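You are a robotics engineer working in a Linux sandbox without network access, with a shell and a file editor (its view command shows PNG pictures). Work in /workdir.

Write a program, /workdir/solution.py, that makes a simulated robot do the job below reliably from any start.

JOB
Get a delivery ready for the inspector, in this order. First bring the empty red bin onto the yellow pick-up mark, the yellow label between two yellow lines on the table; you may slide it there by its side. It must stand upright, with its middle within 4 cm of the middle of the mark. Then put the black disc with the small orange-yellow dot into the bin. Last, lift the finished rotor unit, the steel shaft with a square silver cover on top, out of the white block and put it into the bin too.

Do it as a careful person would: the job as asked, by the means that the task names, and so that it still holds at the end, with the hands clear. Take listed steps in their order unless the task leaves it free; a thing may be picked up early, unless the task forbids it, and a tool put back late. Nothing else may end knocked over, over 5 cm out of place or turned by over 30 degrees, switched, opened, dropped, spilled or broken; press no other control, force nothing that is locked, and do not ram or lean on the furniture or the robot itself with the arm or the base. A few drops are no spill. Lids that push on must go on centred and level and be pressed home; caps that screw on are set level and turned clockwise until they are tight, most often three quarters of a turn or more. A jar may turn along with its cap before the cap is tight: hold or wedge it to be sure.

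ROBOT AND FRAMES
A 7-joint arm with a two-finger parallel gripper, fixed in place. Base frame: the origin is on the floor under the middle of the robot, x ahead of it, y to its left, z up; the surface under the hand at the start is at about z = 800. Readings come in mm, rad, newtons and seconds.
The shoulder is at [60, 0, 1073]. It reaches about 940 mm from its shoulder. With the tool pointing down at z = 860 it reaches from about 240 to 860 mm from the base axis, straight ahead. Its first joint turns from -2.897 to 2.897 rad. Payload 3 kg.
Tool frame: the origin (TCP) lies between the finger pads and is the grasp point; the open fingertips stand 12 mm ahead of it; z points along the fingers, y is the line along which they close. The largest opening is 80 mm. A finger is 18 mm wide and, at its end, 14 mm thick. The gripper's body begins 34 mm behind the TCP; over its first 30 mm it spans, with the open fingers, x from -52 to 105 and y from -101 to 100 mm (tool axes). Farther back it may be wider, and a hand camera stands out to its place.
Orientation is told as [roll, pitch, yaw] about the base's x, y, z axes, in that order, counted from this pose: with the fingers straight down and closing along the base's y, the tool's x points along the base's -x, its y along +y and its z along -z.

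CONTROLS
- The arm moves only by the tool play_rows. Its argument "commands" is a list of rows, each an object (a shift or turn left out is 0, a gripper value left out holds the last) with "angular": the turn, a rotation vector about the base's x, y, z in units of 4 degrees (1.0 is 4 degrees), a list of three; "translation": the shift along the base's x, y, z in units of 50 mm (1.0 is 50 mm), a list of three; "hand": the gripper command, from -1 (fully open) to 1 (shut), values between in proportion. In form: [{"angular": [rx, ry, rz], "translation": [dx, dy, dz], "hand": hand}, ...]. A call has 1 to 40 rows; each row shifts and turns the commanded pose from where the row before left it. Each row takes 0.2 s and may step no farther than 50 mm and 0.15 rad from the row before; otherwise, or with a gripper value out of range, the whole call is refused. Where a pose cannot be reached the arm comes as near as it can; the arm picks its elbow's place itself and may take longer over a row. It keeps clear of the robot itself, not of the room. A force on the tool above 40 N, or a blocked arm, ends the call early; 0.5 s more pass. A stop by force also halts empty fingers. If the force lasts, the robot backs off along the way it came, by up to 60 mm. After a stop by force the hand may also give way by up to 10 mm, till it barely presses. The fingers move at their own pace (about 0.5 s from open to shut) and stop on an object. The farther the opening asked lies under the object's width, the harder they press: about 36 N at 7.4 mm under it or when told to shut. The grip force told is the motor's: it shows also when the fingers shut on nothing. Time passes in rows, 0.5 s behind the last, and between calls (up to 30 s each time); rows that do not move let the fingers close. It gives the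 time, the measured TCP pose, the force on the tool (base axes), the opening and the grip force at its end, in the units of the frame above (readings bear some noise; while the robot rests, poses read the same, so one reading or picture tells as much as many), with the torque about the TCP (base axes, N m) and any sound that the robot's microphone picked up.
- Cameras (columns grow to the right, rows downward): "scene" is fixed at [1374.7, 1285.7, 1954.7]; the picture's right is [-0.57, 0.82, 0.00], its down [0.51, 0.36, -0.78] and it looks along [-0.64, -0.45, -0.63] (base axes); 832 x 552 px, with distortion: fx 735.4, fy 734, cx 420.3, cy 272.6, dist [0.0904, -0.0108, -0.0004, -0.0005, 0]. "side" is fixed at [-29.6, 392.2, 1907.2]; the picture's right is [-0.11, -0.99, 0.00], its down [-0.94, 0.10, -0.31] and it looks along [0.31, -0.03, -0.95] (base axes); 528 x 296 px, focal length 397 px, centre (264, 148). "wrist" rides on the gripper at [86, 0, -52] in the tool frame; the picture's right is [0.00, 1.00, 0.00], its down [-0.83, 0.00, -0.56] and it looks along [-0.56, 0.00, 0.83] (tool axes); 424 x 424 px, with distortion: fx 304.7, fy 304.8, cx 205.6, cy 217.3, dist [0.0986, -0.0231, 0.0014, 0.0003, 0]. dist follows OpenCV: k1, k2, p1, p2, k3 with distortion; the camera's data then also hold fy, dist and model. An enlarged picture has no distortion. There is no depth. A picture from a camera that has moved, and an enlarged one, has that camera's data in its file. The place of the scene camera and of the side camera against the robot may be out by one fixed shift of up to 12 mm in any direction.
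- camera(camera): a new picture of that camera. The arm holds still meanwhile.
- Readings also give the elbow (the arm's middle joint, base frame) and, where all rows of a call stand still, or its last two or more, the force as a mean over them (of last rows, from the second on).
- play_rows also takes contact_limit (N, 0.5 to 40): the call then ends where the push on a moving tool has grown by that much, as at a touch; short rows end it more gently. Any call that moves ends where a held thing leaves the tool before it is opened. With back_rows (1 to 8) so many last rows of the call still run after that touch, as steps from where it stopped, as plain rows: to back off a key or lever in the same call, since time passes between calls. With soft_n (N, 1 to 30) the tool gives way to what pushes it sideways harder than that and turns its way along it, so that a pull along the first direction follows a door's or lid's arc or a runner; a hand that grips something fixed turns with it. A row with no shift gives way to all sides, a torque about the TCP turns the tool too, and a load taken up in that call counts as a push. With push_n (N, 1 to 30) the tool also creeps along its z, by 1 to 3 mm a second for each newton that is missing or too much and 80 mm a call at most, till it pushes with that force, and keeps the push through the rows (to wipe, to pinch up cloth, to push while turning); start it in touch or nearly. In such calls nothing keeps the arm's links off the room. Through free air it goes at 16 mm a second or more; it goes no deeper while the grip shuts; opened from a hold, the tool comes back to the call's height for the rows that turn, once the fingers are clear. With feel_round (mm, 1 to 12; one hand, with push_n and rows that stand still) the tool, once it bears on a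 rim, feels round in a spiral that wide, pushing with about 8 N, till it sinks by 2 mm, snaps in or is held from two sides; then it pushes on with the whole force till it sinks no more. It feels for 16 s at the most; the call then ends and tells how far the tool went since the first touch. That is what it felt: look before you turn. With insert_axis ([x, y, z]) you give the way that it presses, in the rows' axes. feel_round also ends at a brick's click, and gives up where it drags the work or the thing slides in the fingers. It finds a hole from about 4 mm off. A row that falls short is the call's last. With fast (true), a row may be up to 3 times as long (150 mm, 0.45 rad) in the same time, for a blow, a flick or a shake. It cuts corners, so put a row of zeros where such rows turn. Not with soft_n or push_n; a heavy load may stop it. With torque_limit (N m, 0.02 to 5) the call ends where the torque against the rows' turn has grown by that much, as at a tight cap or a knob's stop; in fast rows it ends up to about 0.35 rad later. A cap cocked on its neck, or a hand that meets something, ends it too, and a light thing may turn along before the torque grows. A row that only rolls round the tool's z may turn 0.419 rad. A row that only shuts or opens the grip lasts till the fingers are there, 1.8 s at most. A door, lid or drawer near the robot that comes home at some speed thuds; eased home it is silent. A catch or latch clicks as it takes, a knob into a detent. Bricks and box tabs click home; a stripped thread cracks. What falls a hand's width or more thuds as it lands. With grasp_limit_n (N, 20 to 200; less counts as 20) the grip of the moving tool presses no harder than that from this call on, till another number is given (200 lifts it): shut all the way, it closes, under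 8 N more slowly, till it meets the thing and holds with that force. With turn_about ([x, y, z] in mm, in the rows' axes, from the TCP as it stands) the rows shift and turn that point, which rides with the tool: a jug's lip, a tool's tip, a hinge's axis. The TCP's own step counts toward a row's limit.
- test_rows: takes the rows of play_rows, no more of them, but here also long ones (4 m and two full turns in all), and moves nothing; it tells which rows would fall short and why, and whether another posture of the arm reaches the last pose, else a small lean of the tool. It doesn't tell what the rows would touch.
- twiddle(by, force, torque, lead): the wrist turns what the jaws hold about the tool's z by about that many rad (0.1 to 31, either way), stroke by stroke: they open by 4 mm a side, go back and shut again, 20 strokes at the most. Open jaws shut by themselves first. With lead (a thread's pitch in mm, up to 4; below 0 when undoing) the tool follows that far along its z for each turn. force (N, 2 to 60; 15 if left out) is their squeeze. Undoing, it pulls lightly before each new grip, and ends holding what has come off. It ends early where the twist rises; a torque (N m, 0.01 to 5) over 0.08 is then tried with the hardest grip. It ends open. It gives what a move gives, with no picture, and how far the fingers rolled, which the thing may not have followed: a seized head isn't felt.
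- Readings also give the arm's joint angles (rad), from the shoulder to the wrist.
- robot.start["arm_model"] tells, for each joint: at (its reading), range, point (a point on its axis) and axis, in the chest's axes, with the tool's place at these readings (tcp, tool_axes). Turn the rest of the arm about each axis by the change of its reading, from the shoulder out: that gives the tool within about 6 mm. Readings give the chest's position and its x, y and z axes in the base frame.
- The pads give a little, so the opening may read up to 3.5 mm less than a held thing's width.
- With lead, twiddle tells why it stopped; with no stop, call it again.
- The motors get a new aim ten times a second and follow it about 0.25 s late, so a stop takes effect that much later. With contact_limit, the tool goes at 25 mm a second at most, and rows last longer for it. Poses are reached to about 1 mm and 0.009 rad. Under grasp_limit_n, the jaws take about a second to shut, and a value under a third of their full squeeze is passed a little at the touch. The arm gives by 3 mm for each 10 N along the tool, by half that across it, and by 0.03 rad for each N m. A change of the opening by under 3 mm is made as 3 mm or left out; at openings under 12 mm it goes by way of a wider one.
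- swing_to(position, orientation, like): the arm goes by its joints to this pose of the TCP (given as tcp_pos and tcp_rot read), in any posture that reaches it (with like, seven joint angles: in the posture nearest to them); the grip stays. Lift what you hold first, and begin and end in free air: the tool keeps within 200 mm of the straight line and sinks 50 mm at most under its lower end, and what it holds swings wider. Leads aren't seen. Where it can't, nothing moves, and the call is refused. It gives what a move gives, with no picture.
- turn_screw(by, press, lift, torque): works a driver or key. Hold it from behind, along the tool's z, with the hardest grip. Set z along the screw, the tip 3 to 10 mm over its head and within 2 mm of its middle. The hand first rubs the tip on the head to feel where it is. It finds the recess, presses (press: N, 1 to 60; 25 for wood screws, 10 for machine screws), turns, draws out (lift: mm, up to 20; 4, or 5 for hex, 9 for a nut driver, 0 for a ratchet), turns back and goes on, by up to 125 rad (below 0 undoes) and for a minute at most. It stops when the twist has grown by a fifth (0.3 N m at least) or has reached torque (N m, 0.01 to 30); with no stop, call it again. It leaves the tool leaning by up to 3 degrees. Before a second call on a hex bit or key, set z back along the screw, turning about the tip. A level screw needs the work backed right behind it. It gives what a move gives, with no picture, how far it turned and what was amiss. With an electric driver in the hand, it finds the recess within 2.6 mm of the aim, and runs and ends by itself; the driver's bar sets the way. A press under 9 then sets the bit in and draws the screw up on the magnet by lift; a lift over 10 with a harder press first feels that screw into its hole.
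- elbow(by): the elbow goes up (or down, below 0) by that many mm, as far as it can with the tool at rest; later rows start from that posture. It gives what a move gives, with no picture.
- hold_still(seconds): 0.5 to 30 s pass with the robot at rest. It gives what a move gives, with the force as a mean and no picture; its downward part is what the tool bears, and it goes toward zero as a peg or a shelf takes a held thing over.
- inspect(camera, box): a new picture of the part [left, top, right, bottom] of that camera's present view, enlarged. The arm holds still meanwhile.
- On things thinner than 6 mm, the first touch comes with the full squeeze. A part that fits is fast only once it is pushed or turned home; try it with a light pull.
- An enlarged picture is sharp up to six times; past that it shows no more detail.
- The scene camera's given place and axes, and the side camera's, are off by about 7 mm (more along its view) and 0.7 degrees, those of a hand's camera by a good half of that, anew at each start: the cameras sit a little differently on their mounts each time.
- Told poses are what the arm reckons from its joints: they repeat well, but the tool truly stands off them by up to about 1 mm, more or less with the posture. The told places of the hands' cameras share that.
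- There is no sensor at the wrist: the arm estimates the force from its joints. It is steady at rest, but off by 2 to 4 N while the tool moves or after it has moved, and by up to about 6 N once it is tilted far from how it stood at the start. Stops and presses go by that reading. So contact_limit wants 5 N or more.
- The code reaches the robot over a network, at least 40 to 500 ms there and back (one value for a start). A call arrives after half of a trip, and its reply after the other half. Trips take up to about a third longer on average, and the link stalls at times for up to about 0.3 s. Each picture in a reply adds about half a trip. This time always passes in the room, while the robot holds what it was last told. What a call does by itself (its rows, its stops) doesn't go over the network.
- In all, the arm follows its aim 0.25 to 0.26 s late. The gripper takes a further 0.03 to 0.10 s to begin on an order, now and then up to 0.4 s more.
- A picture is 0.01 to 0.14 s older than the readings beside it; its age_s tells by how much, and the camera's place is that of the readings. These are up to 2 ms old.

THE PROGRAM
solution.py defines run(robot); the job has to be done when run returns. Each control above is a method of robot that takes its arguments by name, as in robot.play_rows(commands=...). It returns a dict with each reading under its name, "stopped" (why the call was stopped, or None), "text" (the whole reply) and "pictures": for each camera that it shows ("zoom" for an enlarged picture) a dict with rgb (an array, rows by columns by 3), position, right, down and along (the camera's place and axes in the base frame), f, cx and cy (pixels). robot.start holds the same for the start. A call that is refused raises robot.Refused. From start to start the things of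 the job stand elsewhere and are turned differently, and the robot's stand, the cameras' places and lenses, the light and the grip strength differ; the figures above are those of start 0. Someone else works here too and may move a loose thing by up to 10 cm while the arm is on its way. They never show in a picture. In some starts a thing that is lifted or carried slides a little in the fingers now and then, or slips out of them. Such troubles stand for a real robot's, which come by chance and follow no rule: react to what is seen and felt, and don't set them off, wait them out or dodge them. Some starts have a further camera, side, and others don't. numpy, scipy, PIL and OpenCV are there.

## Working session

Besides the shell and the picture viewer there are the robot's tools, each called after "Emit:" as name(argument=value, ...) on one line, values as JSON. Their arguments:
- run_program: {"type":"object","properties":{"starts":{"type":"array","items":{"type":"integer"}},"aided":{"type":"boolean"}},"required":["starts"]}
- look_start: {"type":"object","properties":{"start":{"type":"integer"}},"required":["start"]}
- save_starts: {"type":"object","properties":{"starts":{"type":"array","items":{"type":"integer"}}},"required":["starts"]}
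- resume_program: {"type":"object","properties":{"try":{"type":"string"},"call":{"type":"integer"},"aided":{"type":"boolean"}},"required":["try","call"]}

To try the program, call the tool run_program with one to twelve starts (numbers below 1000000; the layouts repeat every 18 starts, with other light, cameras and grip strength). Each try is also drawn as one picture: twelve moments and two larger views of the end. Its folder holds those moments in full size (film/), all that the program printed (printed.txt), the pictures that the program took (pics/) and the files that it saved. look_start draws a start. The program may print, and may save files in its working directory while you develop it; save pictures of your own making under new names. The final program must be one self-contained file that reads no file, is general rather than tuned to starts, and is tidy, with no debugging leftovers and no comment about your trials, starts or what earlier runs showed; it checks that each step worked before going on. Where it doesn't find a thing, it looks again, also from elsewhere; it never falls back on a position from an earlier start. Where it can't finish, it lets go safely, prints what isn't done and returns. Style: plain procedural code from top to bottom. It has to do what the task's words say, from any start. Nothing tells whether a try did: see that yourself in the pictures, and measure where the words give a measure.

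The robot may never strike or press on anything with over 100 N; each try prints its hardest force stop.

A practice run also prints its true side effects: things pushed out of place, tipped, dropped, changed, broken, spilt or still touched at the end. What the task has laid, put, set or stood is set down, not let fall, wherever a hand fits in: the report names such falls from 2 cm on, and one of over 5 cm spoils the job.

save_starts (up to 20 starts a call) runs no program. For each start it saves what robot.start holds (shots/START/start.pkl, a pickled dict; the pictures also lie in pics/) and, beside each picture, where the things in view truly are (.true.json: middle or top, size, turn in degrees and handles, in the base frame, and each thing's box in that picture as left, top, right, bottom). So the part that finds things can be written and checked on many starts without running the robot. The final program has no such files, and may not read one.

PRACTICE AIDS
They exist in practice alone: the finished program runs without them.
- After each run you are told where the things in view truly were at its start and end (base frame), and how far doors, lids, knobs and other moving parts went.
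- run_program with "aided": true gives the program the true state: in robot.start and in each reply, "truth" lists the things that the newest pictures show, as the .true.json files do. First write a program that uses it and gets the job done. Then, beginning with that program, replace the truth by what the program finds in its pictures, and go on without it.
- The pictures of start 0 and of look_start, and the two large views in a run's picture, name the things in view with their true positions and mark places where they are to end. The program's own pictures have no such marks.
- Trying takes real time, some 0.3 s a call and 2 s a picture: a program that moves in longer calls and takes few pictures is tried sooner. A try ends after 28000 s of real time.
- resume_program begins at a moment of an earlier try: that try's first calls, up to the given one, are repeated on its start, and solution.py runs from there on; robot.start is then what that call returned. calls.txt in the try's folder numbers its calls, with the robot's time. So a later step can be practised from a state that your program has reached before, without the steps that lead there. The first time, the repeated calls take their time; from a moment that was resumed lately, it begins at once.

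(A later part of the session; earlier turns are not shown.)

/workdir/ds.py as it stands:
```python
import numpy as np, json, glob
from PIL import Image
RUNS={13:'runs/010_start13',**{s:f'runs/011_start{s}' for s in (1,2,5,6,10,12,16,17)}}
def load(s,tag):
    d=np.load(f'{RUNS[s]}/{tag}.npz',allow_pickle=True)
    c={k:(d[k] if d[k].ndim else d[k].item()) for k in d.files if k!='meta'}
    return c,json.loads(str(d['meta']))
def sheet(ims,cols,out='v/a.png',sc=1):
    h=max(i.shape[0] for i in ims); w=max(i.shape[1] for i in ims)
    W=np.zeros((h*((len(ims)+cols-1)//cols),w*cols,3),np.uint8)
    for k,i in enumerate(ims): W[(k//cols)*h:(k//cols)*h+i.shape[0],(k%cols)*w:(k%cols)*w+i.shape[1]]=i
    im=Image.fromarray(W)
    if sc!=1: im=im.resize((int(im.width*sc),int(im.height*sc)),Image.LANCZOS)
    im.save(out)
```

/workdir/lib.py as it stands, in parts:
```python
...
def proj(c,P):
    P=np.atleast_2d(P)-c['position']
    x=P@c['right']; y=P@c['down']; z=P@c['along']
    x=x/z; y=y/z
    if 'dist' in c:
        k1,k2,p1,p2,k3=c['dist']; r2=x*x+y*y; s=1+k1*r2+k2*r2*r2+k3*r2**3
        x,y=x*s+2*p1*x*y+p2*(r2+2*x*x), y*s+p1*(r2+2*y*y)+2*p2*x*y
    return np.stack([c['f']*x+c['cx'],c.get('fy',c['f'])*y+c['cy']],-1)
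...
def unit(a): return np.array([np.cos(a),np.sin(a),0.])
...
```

View /workdir/v/a.png

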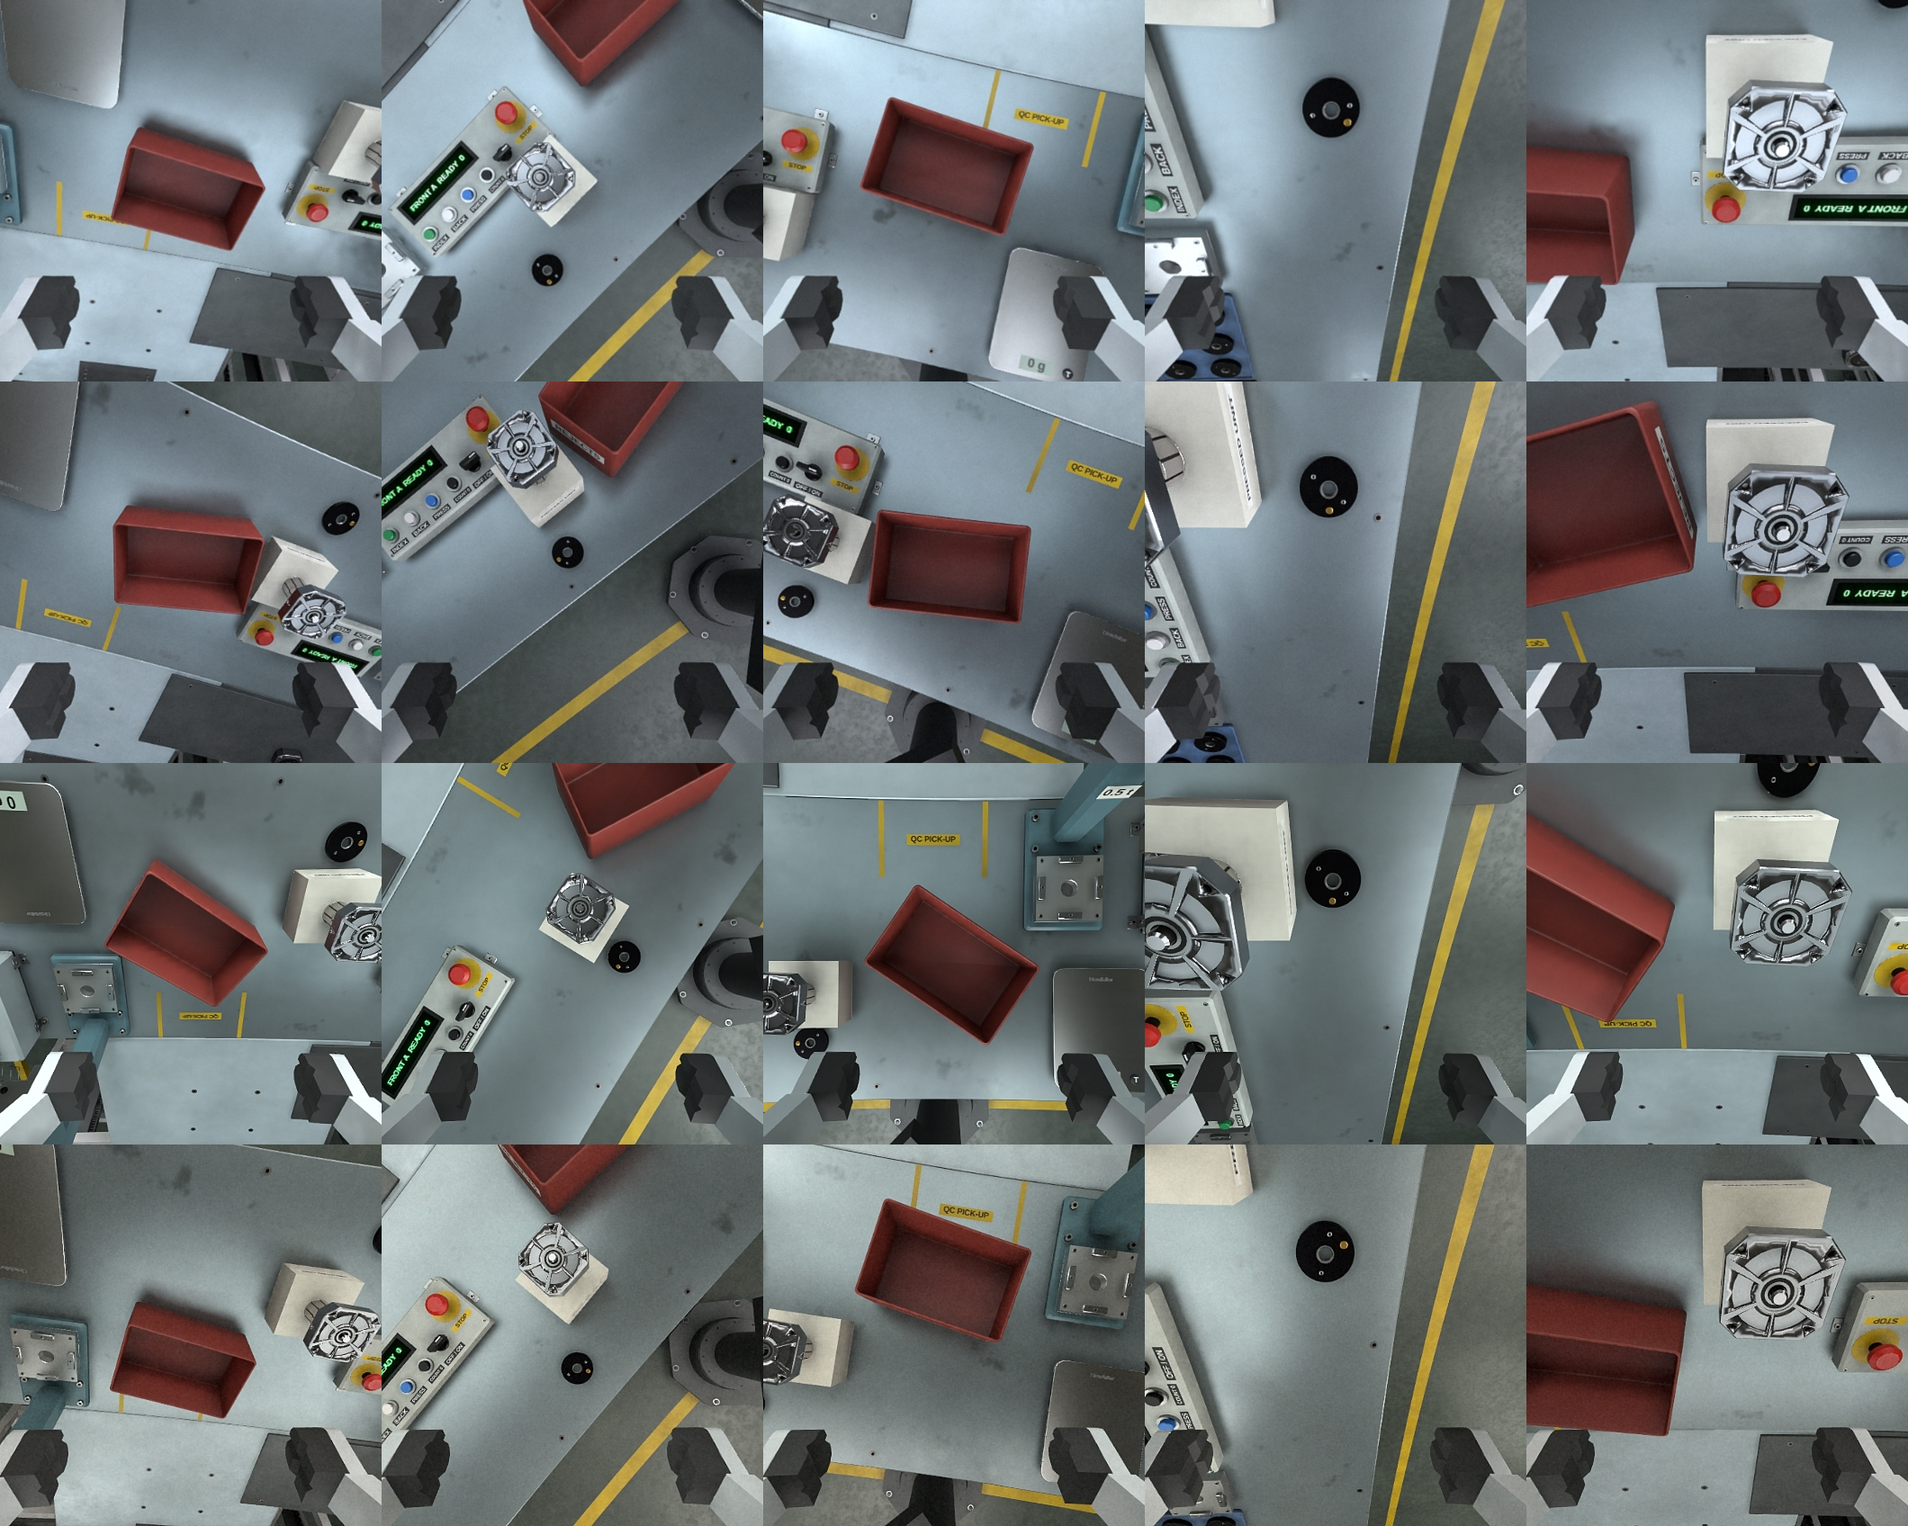

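View /workdir/v/b.png

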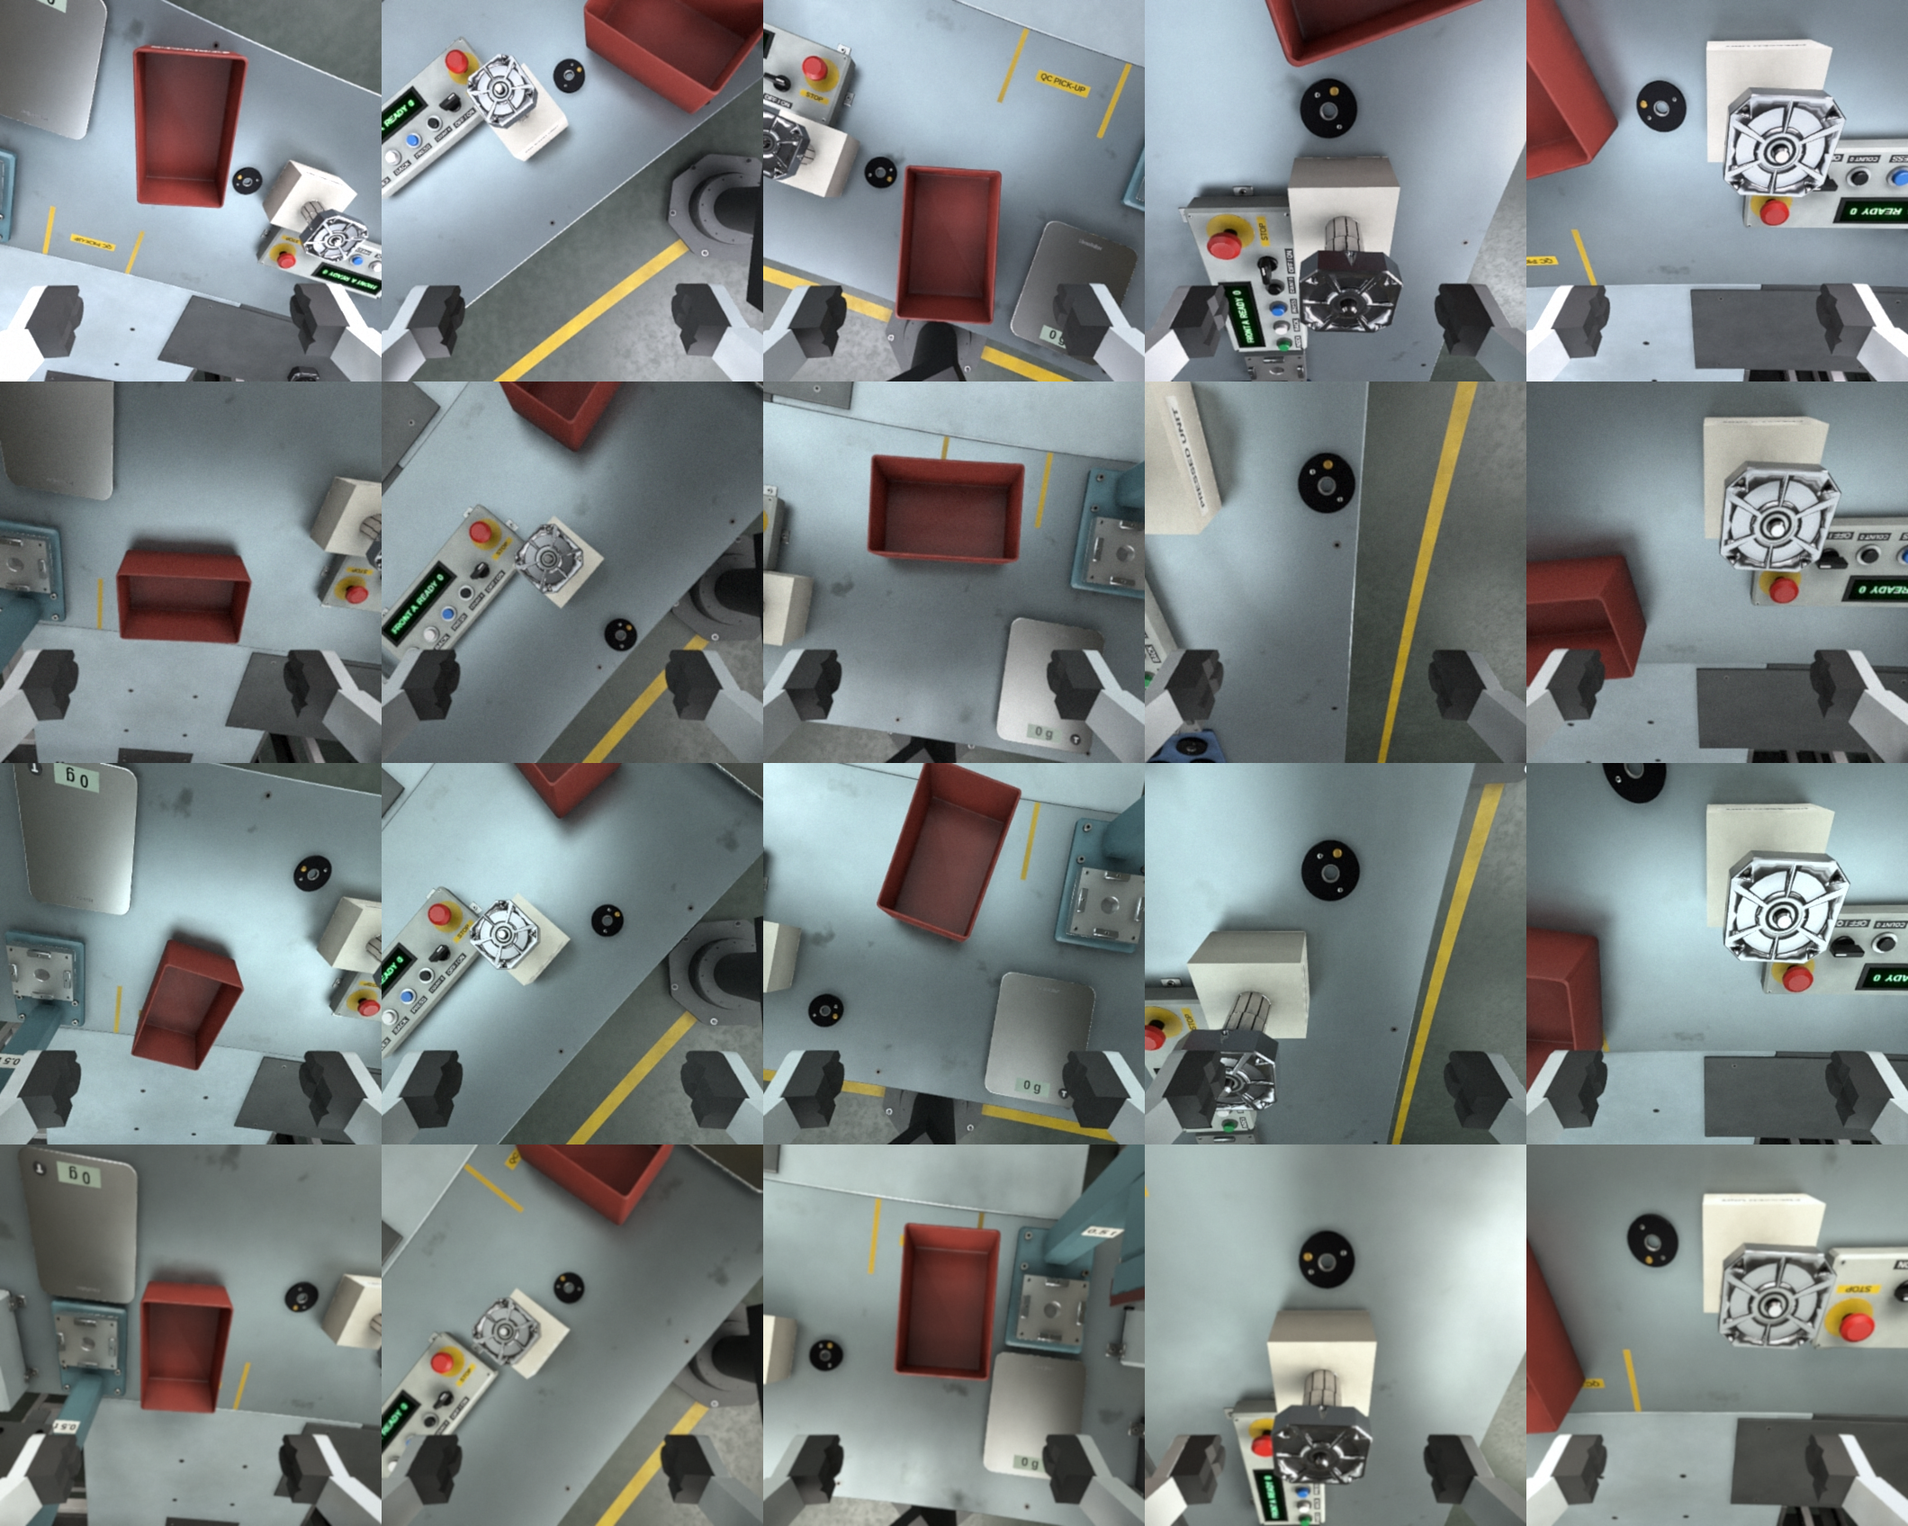

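```bash
cd /workdir && cat > t1.py <<'EOF'
from ds import *
from lib import *
ims=[]
for s in (5,10,13,17):
    c,m=load(s,'C'); T=m['truth']; mk=T['yellow pick-up mark']; o=np.array(mk['top']); a=np.radians(mk['yaw'])
    gx,gy=np.meshgrid(np.arange(-480,330,1.),np.arange(130,-270,-1.))
    P=o+gx[...,None]*unit(a)+gy[...,None]*unit(a+np.pi/2)
    uv=proj(c,P.reshape(-1,3)).reshape(*gx.shape,2).astype(np.float32)
    im=cv2.remap(c['rgb'],uv[...,0],uv[...,1],cv2.INTER_CUBIC)
    f=im.astype(float); Y=((f[...,0]+f[...,1])/2-f[...,2])/(f.sum(-1)/3+10)
    n,l,st,ce=cv2.connectedComponentsWithStats(((Y>0.35)&(f[...,1]>0.65*f[...,0])).astype(np.uint8))
    print(s,[(int(x-480),int(x+w-480),int(130-y),int(130-y-h),int(A)) for x,y,w,h,A in st[1:] if A>60])
    for x in range(-400,330,100): cv2.line(im,(x+480,0),(x+480,8),(255,0,255))
    for y in range(-200,130,100): cv2.line(im,(0,130-y),(8,130-y),(255,0,255))
    cv2.drawMarker(im,(480,130),(255,0,255))
    ims.append(im)
sheet(ims,2)
EOF
python t1.py
```

```text
5 [(-96, -85, 59, -78, 1314), (95, 107, 58, -79, 1365), (-44, 54, 0, -20, 1934)]
10 [(87, 98, 70, -70, 1379), (-107, -97, 68, -70, 1116), (-54, 45, 10, -11, 1961), (-451, -394, -112, -172, 1570), (-450, -397, -179, -191, 545)]
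13 [(88, 100, 67, -75, 1683), (-1, 47, 8, -14, 956), (-454, -402, -117, -180, 1683), (-440, -406, -185, -199, 424)]
17 [(-103, -92, 60, -77, 1251), (91, 100, 58, 29, 195), (-51, -41, 2, -20, 145), (-164, -148, -213, -229, 194)]
```

View /workdir/v/a.png

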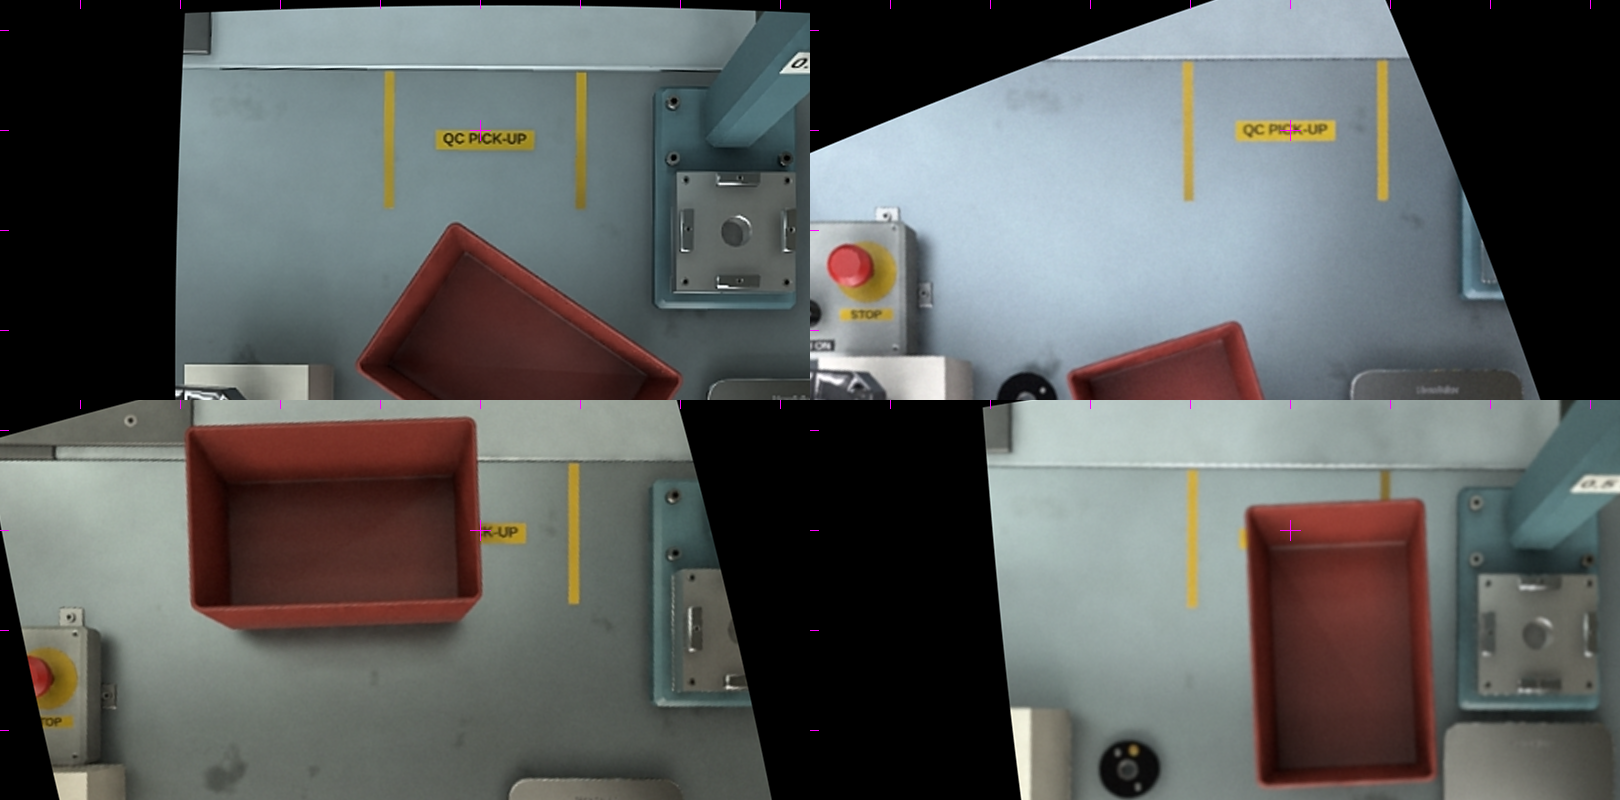

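```bash
cd /workdir && mkdir -p src
cat > src/a_base.py <<'EOF'
"""Put the red bin on the pick-up mark, then the dotted disc and the rotor unit into it.

Lengths are in mm, angles in rad, places in the robot's base frame.
"""
import cv2
import numpy as np
from scipy import ndimage
from scipy.optimize import least_squares
from scipy.spatial.transform import Rotation

TABLE = 800.0
UP = np.array([0.0, 0.0, 1.0])
QUARTER = np.pi / 2

# The robot.
SHOULDER = np.array([60.0, 0.0, 1073.0])
TOOL_DOWN = np.diag([-1.0, 1.0, -1.0])
CAMERA_PLACE = np.array([86.0, 0.0, -52.0])
CAMERA_TILT = np.radians(34)

# The things; heights count from the table.
BIN_HALF = np.array([117.5, 75.0])
BIN_HEIGHT, BIN_WALL, BIN_FLOOR, BIN_CORNER = 100.0, 4.0, 7.0, 7.0
MARK_PATCHES = [(0, 0, 50, 10), (-97, 0, 5, 70), (97, 0, 5, 70)]
DISC_RADIUS, DISC_HEIGHT, DOT_RADIUS, DOT_CIRCLE = 29.5, 10.0, 4.0, 20.0
BLOCK_HALF, BLOCK_HEIGHT = 55.0, 68.0
COVER_HALF, COVER_FLAT, COVER_LOW, COVER_TOP = 38.0, 25.0, 140.0, 158.0


# ---------------------------------------------------------------- geometry

def heading(angle):
    return np.array([np.cos(angle), np.sin(angle), 0.0])


def wrap(angle, lowest=-np.pi, period=2 * np.pi):
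    return (angle - lowest) % period + lowest


def turn(vector):
    return Rotation.from_rotvec(vector).as_matrix()


def bearing(point):
    return np.arctan2(point[1] - SHOULDER[1], point[0] - SHOULDER[0])


def radius(point):
    return np.hypot(point[0] - SHOULDER[0], point[1] - SHOULDER[1])


def apart(a, b):
    return np.hypot(a[0] - b[0], a[1] - b[1])


def to_base(spot, points):
    """A spot is (x, y, yaw) on the table; points are given in its axes."""
    return np.asarray(points, float) @ turn(UP * spot[2]).T + [spot[0], spot[1], TABLE]


def to_spot(spot, points):
    return (np.asarray(points, float) - [spot[0], spot[1], TABLE]) @ turn(UP * spot[2])


def tool_pose(reply):
    return np.array(reply["tcp_pos"], float), Rotation.from_euler("xyz", reply["tcp_rot"]).as_matrix() @ TOOL_DOWN


def aim(yaw, toward=0.0, lean=0.0):
    """Tool axes for fingers that point down and lean toward a heading; the camera trails the yaw."""
    return turn(lean * heading(toward - QUARTER)) @ turn(UP * yaw) @ TOOL_DOWN


EOF
cat > src/b_pictures.py <<'EOF'
# ---------------------------------------------------------------- pictures

def make_view(reply, camera):
    """A picture with its camera's data, and the pixels that the hand or its load may hide."""
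    picture = reply["pictures"][camera]
    view = {"rgb": np.asarray(picture["rgb"], np.float32)[..., :3],
            "place": np.array(picture["position"], float),
            "axes": np.array([picture["right"], picture["down"], picture["along"]], float).T,
            "focal": np.array([picture["f"], picture.get("fy", picture["f"])], float),
            "centre": np.array([picture["cx"], picture["cy"]], float),
            "dist": np.array(picture.get("dist", np.zeros(5)), float)}
    rows, columns = np.indices(view["rgb"].shape[:2])
    view["free"] = np.ones(rows.shape, bool)
    if camera == "wrist":
        place, axes = tool_pose(reply)
        ray = rays(view, np.stack([columns, rows], -1)) @ view["axes"].T @ axes
        at_fingers = CAMERA_PLACE - ray * (CAMERA_PLACE[0] / np.minimum(ray[..., :1], -1e-3))
        between = (np.abs(at_fingers[..., 1]) < 18) & (reply["finger_gap"] > 75)
        view["free"] = (at_fingers[..., 2] > 36) | between
    return view


def corrected(view, mount):
    """The view with its camera shifted and turned by mount, in the camera's own axes."""
    return dict(view, place=view["place"] + view["axes"] @ mount[:3], axes=view["axes"] @ turn(mount[3:6]))


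def rays(view, pixels):
    """The rays through pixels, in the camera's axes, at depth 1."""
    bent = (np.asarray(pixels, float) - view["centre"]) / view["focal"]
    flat = cv2.undistortPoints(bent.reshape(-1, 1, 2), np.eye(3), view["dist"]).reshape(bent.shape)
    return np.concatenate([flat, np.ones_like(flat[..., :1])], -1)


def on_level(view, pixels, height):
    ray = rays(view, pixels) @ view["axes"].T
    return view["place"] + ray * ((TABLE + height - view["place"][2]) / np.minimum(ray[..., 2:], -1e-3))


def flatten(view, points):
    local = (points - view["place"]) @ view["axes"]
    return local[..., :2] / np.maximum(local[..., 2:], 5.0)


def project(view, points):
    flat = np.clip(flatten(view, points), -1.3, 1.3)
    x, y = flat[..., 0], flat[..., 1]
    k1, k2, p1, p2, k3 = view["dist"]
    r2 = x * x + y * y
    swell = 1 + r2 * (k1 + r2 * (k2 + r2 * k3))
    bent = np.stack([x * swell + 2 * p1 * x * y + p2 * (r2 + 2 * x * x),
                     y * swell + 2 * p2 * x * y + p1 * (r2 + 2 * y * y)], -1)
    return bent * view["focal"] + view["centre"]


def sample(image, pixels):
    """The image's values at an array of pixels with two leading axes; zero outside it."""
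    return cv2.remap(image.astype(np.float32), pixels.astype(np.float32), None, cv2.INTER_LINEAR)


def ground(middle, half, step, height=0.0):
    """A square grid of points on a level."""
    ticks = np.arange(-half, half + step / 2, step)
    x, y = np.meshgrid(middle[0] + ticks, middle[1] + ticks)
    return np.stack([x, y, np.full_like(x, TABLE + height)], -1)


def colours(view):
    """Red, green and blue, smoothed a little."""
    return cv2.GaussianBlur(view["rgb"], (0, 0), 0.7).transpose(2, 0, 1)


def red_mask(view):
    r, g, b = colours(view)
    return (r - g > 0.13 * (r + g) + 3) & (g - b < 0.4 * (r - b) + 3)


def yellow_mask(view):
    r, g, b = colours(view)
    return (np.minimum(r, g) - b > 0.16 * (r + g) / 2 + 8) & (g > 0.62 * r)


EOF
cat > src/c_bin.py <<'EOF'
# ---------------------------------------------------------------- finding the bin

def bin_corners():
    angles = np.concatenate([k * QUARTER + np.linspace(0, QUARTER, 3) for k in range(4)])
    signs = np.repeat([[1, 1], [-1, 1], [-1, -1], [1, -1]], 3, axis=0)
    ring = signs * (BIN_HALF - BIN_CORNER) + BIN_CORNER * np.stack([np.cos(angles), np.sin(angles)], -1)
    return np.array([[x, y, z] for z in (0, BIN_HEIGHT) for x, y in ring])


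def beyond_outline(view, spot, flat):
    """By how many pixels points of the picture lie outside the outline of a bin at spot."""
    corners = flatten(view, to_base(spot, bin_corners()))
    hull = corners[cv2.convexHull(corners.astype(np.float32), returnPoints=False)[:, 0]]
    sides = np.roll(hull, -1, 0) - hull
    normals = sides[:, ::-1] * [1, -1] / (np.linalg.norm(sides, axis=1, keepdims=True) + 1e-9)
    return (flat @ normals.T - (hull * normals).sum(1)).max(-1) * view["focal"][0]


def red_patch(view):
    """The largest red patch, and those points of its border that nothing of the robot's cuts off."""
    mask = ndimage.binary_opening(ndimage.binary_closing(red_mask(view), iterations=2), iterations=2)
    labels, count = ndimage.label(mask)
    sizes = np.bincount(labels.ravel())[1:]
    if count == 0 or sizes.max() < 300:
        return None, None
    patch = ndimage.binary_fill_holes(labels == 1 + sizes.argmax())
    trusted = ndimage.binary_erosion(view["free"], iterations=4)
    border = np.argwhere(patch & ~ndimage.binary_erosion(patch) & trusted)[:, ::-1]
    return patch, rays(view, border[::1 + len(border) // 400])[:, :2] if len(border) > 40 else None


def find_bin(view, expected=None):
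    """The spot of the upright bin, its yaw along its length; None unless its outline fits well."""
    patch, border = red_patch(view)
    if border is None:
        return None
    probes = np.argwhere(view["free"])[::37, ::-1]
    red, flat = patch[probes[:, 1], probes[:, 0]], rays(view, probes)[:, :2]
    x, y, _ = on_level(view, np.argwhere(patch).mean(0)[::-1], 0.6 * BIN_HEIGHT)
    guesses = [(x, y, yaw) for yaw in np.arange(6) * np.pi / 6]
    best, best_overlap = None, 0.85
    for guess in guesses if expected is None else [expected] + guesses:
        spot = np.array(guess, float)
        for tolerance in (12.0, 1.0):
            spot = least_squares(lambda s: beyond_outline(view, s, border) + 0.5, spot, loss="cauchy",
                                 f_scale=tolerance, x_scale=[100, 100, 1], max_nfev=25).x
        inside = beyond_outline(view, spot, flat) < 0
        overlap = (inside & red).sum() / max((inside | red).sum(), 1)
        on_edge = np.mean(np.abs(beyond_outline(view, spot, border)) < 2.5)
        if overlap > best_overlap + 0.005 and on_edge > 0.6:
            best, best_overlap = spot, overlap
    return best


def fit_mount(views, spot):
    """The hand camera's mounting error, from views of the bin from opposite sides; None if they disagree."""
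    borders = [red_patch(view)[1] for view in views]
    spread = np.array([3.5, 3.5, 3.5, 0.006, 0.006, 0.006, 0.5])

    def misfit(x):
        edges = [beyond_outline(corrected(v, x), x[7:], b) + 0.5 + x[6] for v, b in zip(views, borders)]
        edges = np.concatenate(edges)
        return np.concatenate([np.arcsinh(edges) / 3, x[:7] / spread])

    fit = least_squares(misfit, np.concatenate([np.zeros(7), spot]), loss="soft_l1",
                        x_scale=np.concatenate([spread, [5, 5, 0.03]]))
    return fit.x, np.abs(fit.fun[:-7]).mean() * 3


EOF
cat > build.sh <<'EOF'
#!/bin/sh
cat src/*.py > sol.py
EOF
chmod +x build.sh; ./build.sh
cat > ds2.py <<'EOF'
from ds import *
import sol, time, cv2
from sol import *
def V(s,t):
    c,m=load(s,t)
    return make_view({'pictures':{'wrist':c},'tcp_pos':m['tcp'],'tcp_rot':m['rot'],'finger_gap':80},'wrist'),m['truth']
def tbin(T): b=T['red bin']; return np.array([*b['centre'][:2],np.radians(b['yaw']+90)])
def err(a,b,per=np.pi): return None if a is None else np.round([a[0]-b[0],a[1]-b[1],np.degrees(wrap(a[2]-b[2],-per/2,per))],1).tolist()
EOF
cat > t2.py <<'EOF'
from ds2 import *
ims=[]
for s in sorted(RUNS):
    vs=[V(s,t) for t in 'AC']; T=vs[0][1]
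    t0=time.time(); sp=[find_bin(v) for v,_ in vs]; t1=time.time()
    x,res=fit_mount([v for v,_ in vs],sp[0])
    print(s,[err(p,tbin(T)) for p in sp],'cal',err(x[7:],tbin(T)),x[:3].round(1),np.degrees(x[3:6]).round(2),x[6].round(2),res.round(2),round(t1-t0,2))
    print('     ',[(t,err(find_bin(corrected(V(s,t)[0],x)),tbin(V(s,t)[1]))) for t in 'BDU'])
    v=vs[0][0]; im=v['rgb'].astype(np.uint8).copy(); p,b=red_patch(v)
    im[p&~ndimage.binary_erosion(p)]=(0,255,0); im[v['free']&~ndimage.binary_erosion(v['free'])]=(255,0,255); ims.append(im)
sheet(ims,5,sc=0.9)
EOF
python t2.py
```

```text
1 [[-2.0, -4.9, 0.2], [1.5, 1.2, 0.5]] cal [-0.3, 0.5, 0.2] [ 0.8  1.7 -3.6] [-0.16  0.12  0.04] 0.69 0.3 0.2
      [('B', [-0.2, -3.5, 0.4]), ('D', None), ('U', [-0.3, -3.0, 0.0])]
2 [[-0.5, 0.3, -0.4], [0.5, 2.9, -0.2]] cal [-0.7, 1.8, -0.3] [-0.1  1.  -0.1] [-0.08 -0.01  0.01] 0.52 0.35 0.17
      [('B', None), ('D', None), ('U', [11.4, -6.2, -0.4])]Traceback (most recent call last):
  File "/workdir/t2.py", line 6, in <module>
    x,res=fit_mount([v for v,_ in vs],sp[0])
          ~~~~~~~~~^^^^^^^^^^^^^^^^^^^^^^^^^
  File "/workdir/sol.py", line 220, in fit_mount
    fit = least_squares(misfit, np.concatenate([np.zeros(7), spot]), loss="soft_l1",
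                                ~~~~~~~~~~~~~~^^^^^^^^^^^^^^^^^^^^^
ValueError: all the input arrays must have same number of dimensions, but the array at index 0 has 1 dimension(s) and the array at index 1 has 0 dimension(s)
```

View /workdir/v/a.png

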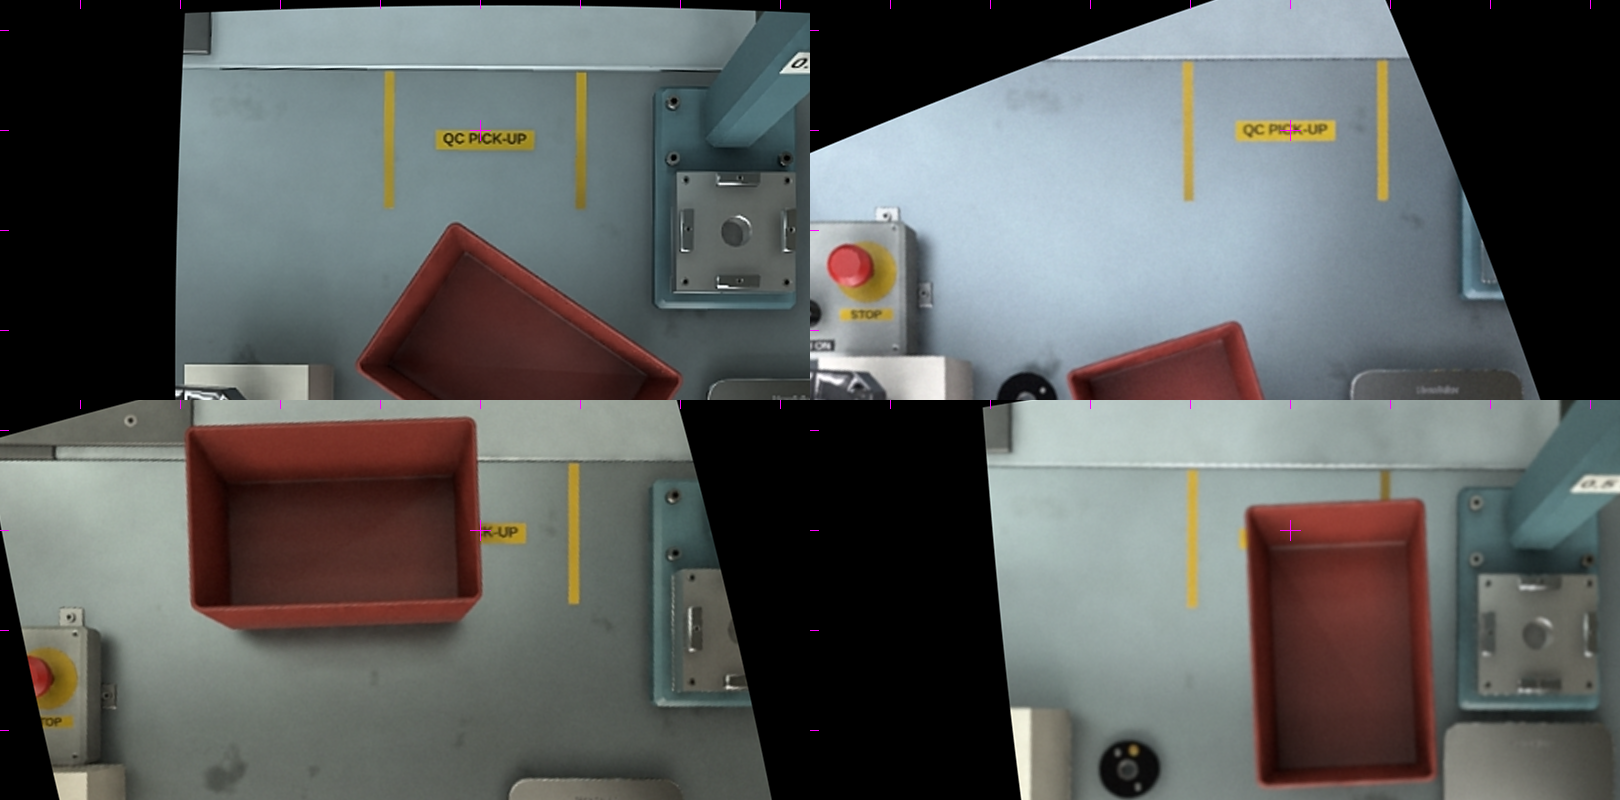

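```bash
cd /workdir && cat > t2.py <<'EOF'
from ds2 import *
ims=[]
for s in sorted(RUNS):
    vs=[V(s,t) for t in 'AC']; T=vs[0][1]
    sp=[find_bin(v) for v,_ in vs]
    x,res=fit_mount([v for v,_ in vs],tbin(T))
    print(s,[err(p,tbin(T)) for p in sp],'cal',err(x[7:],tbin(T)),x[:3].round(1),np.degrees(x[3:6]).round(2),x[6].round(2),res.round(2))
    print('     ',[(t,err(find_bin(corrected(V(s,t)[0],x)),tbin(V(s,t)[1]))) for t in 'BDU'])
    if s in (2,5,10,16):
      for t in 'AU':
        v=corrected(V(s,t)[0],x); im=v['rgb'].astype(np.uint8).copy(); p,b=red_patch(v)
        im[p&~ndimage.binary_erosion(p)]=(0,255,0); im[v['free']&~ndimage.binary_erosion(v['free'])]=(255,0,255)
        for q in project(v,to_base(x[7:],bin_corners())): cv2.circle(im,tuple(int(round(k)) for k in q),1,(255,255,0),-1)
        ims.append(im)
sheet(ims,4,sc=1)
EOF
python t2.py
```

```text
1 [[-2.0, -4.9, 0.2], [1.5, 1.2, 0.5]] cal [-0.3, 0.5, 0.2] [ 0.8  1.7 -3.6] [-0.16  0.12  0.04] 0.69 0.3
      [('B', [-0.2, -3.5, 0.4]), ('D', None), ('U', [-0.3, -3.0, 0.0])]
2 [[-0.5, 0.3, -0.4], [0.5, 2.9, -0.2]] cal [-0.7, 1.8, -0.3] [-0.1  1.  -0.1] [-0.08 -0.01  0.01] 0.52 0.35
      [('B', None), ('D', None), ('U', [11.4, -6.2, -0.4])]
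5 [None, None] cal [-0.6, -0.1, -0.1] [-3.2 -2.9 -9.8] [ 0.24 -0.15  0.  ] 0.63 0.23
      [('B', [0.3, -3.5, -0.0]), ('D', None), ('U', [0.3, 0.4, -0.2])]
6 [[3.4, -6.3, -0.3], [-4.2, 5.4, -0.5]] cal [-0.5, -0.6, -0.4] [ 2.5  0.8 -0.3] [-0.24  0.53  0.05] 0.46 0.29
      [('B', [7.9, -9.3, -0.7]), ('D', None), ('U', [1.5, 0.3, -0.4])]
10 [[-1.0, 4.4, 0.0], [-1.4, 0.3, -0.8]] cal [-1.5, 0.5, 0.1] [ 0.   1.9 -6. ] [0.19 0.07 0.02] 0.58 0.37
      [('B', [1.3, -0.2, -0.3]), ('D', [-1.2, 1.5, -0.0]), ('U', [60.9, 17.8, 89.8])]
12 [None, [-6.0, 5.3, -0.3]] cal [-1.6, -2.4, -0.3] [ 2.7  4.1 -8.6] [-0.33  0.29  0.02] 0.63 0.31
      [('B', [3.4, -4.4, -0.2]), ('D', None), ('U', [2.4, -3.2, -0.5])]
13 [[7.0, -3.7, 0.1], [-3.2, 4.6, -0.1]] cal [1.4, 0.7, 0.0] [ 3.  -2.2 -0.2] [0.13 0.25 0.  ] 0.1 0.28
      [('B', [2.5, -2.4, -0.2]), ('D', None), ('U', [2.3, -3.0, -0.1])]
16 [[4.6, -0.6, -0.4], [0.8, 1.8, -0.1]] cal [2.0, 0.5, 0.0] [ 0.8 -0.9  0.8] [-0.06 -0.   -0.05] 1.0 0.33
      [('B', [6.3, -2.6, -0.1]), ('D', None), ('U', [-5.6, -60.8, 89.6])]
17 [[10.8, -0.7, -0.7], [-9.7, -4.7, 0.1]] cal [0.7, -2.4, -0.1] [ 2.  -2.9 -6.7] [0.2  0.25 0.02] 1.09 0.3
      [('B', [2.0, -2.9, -0.8]), ('D', None), ('U', [1.8, -2.5, -0.6])]
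```

```bash
cd /workdir && ls src && wc -l sol.py
```

```text
a_base.py
b_pictures.py
c_bin.py
224 sol.py
```

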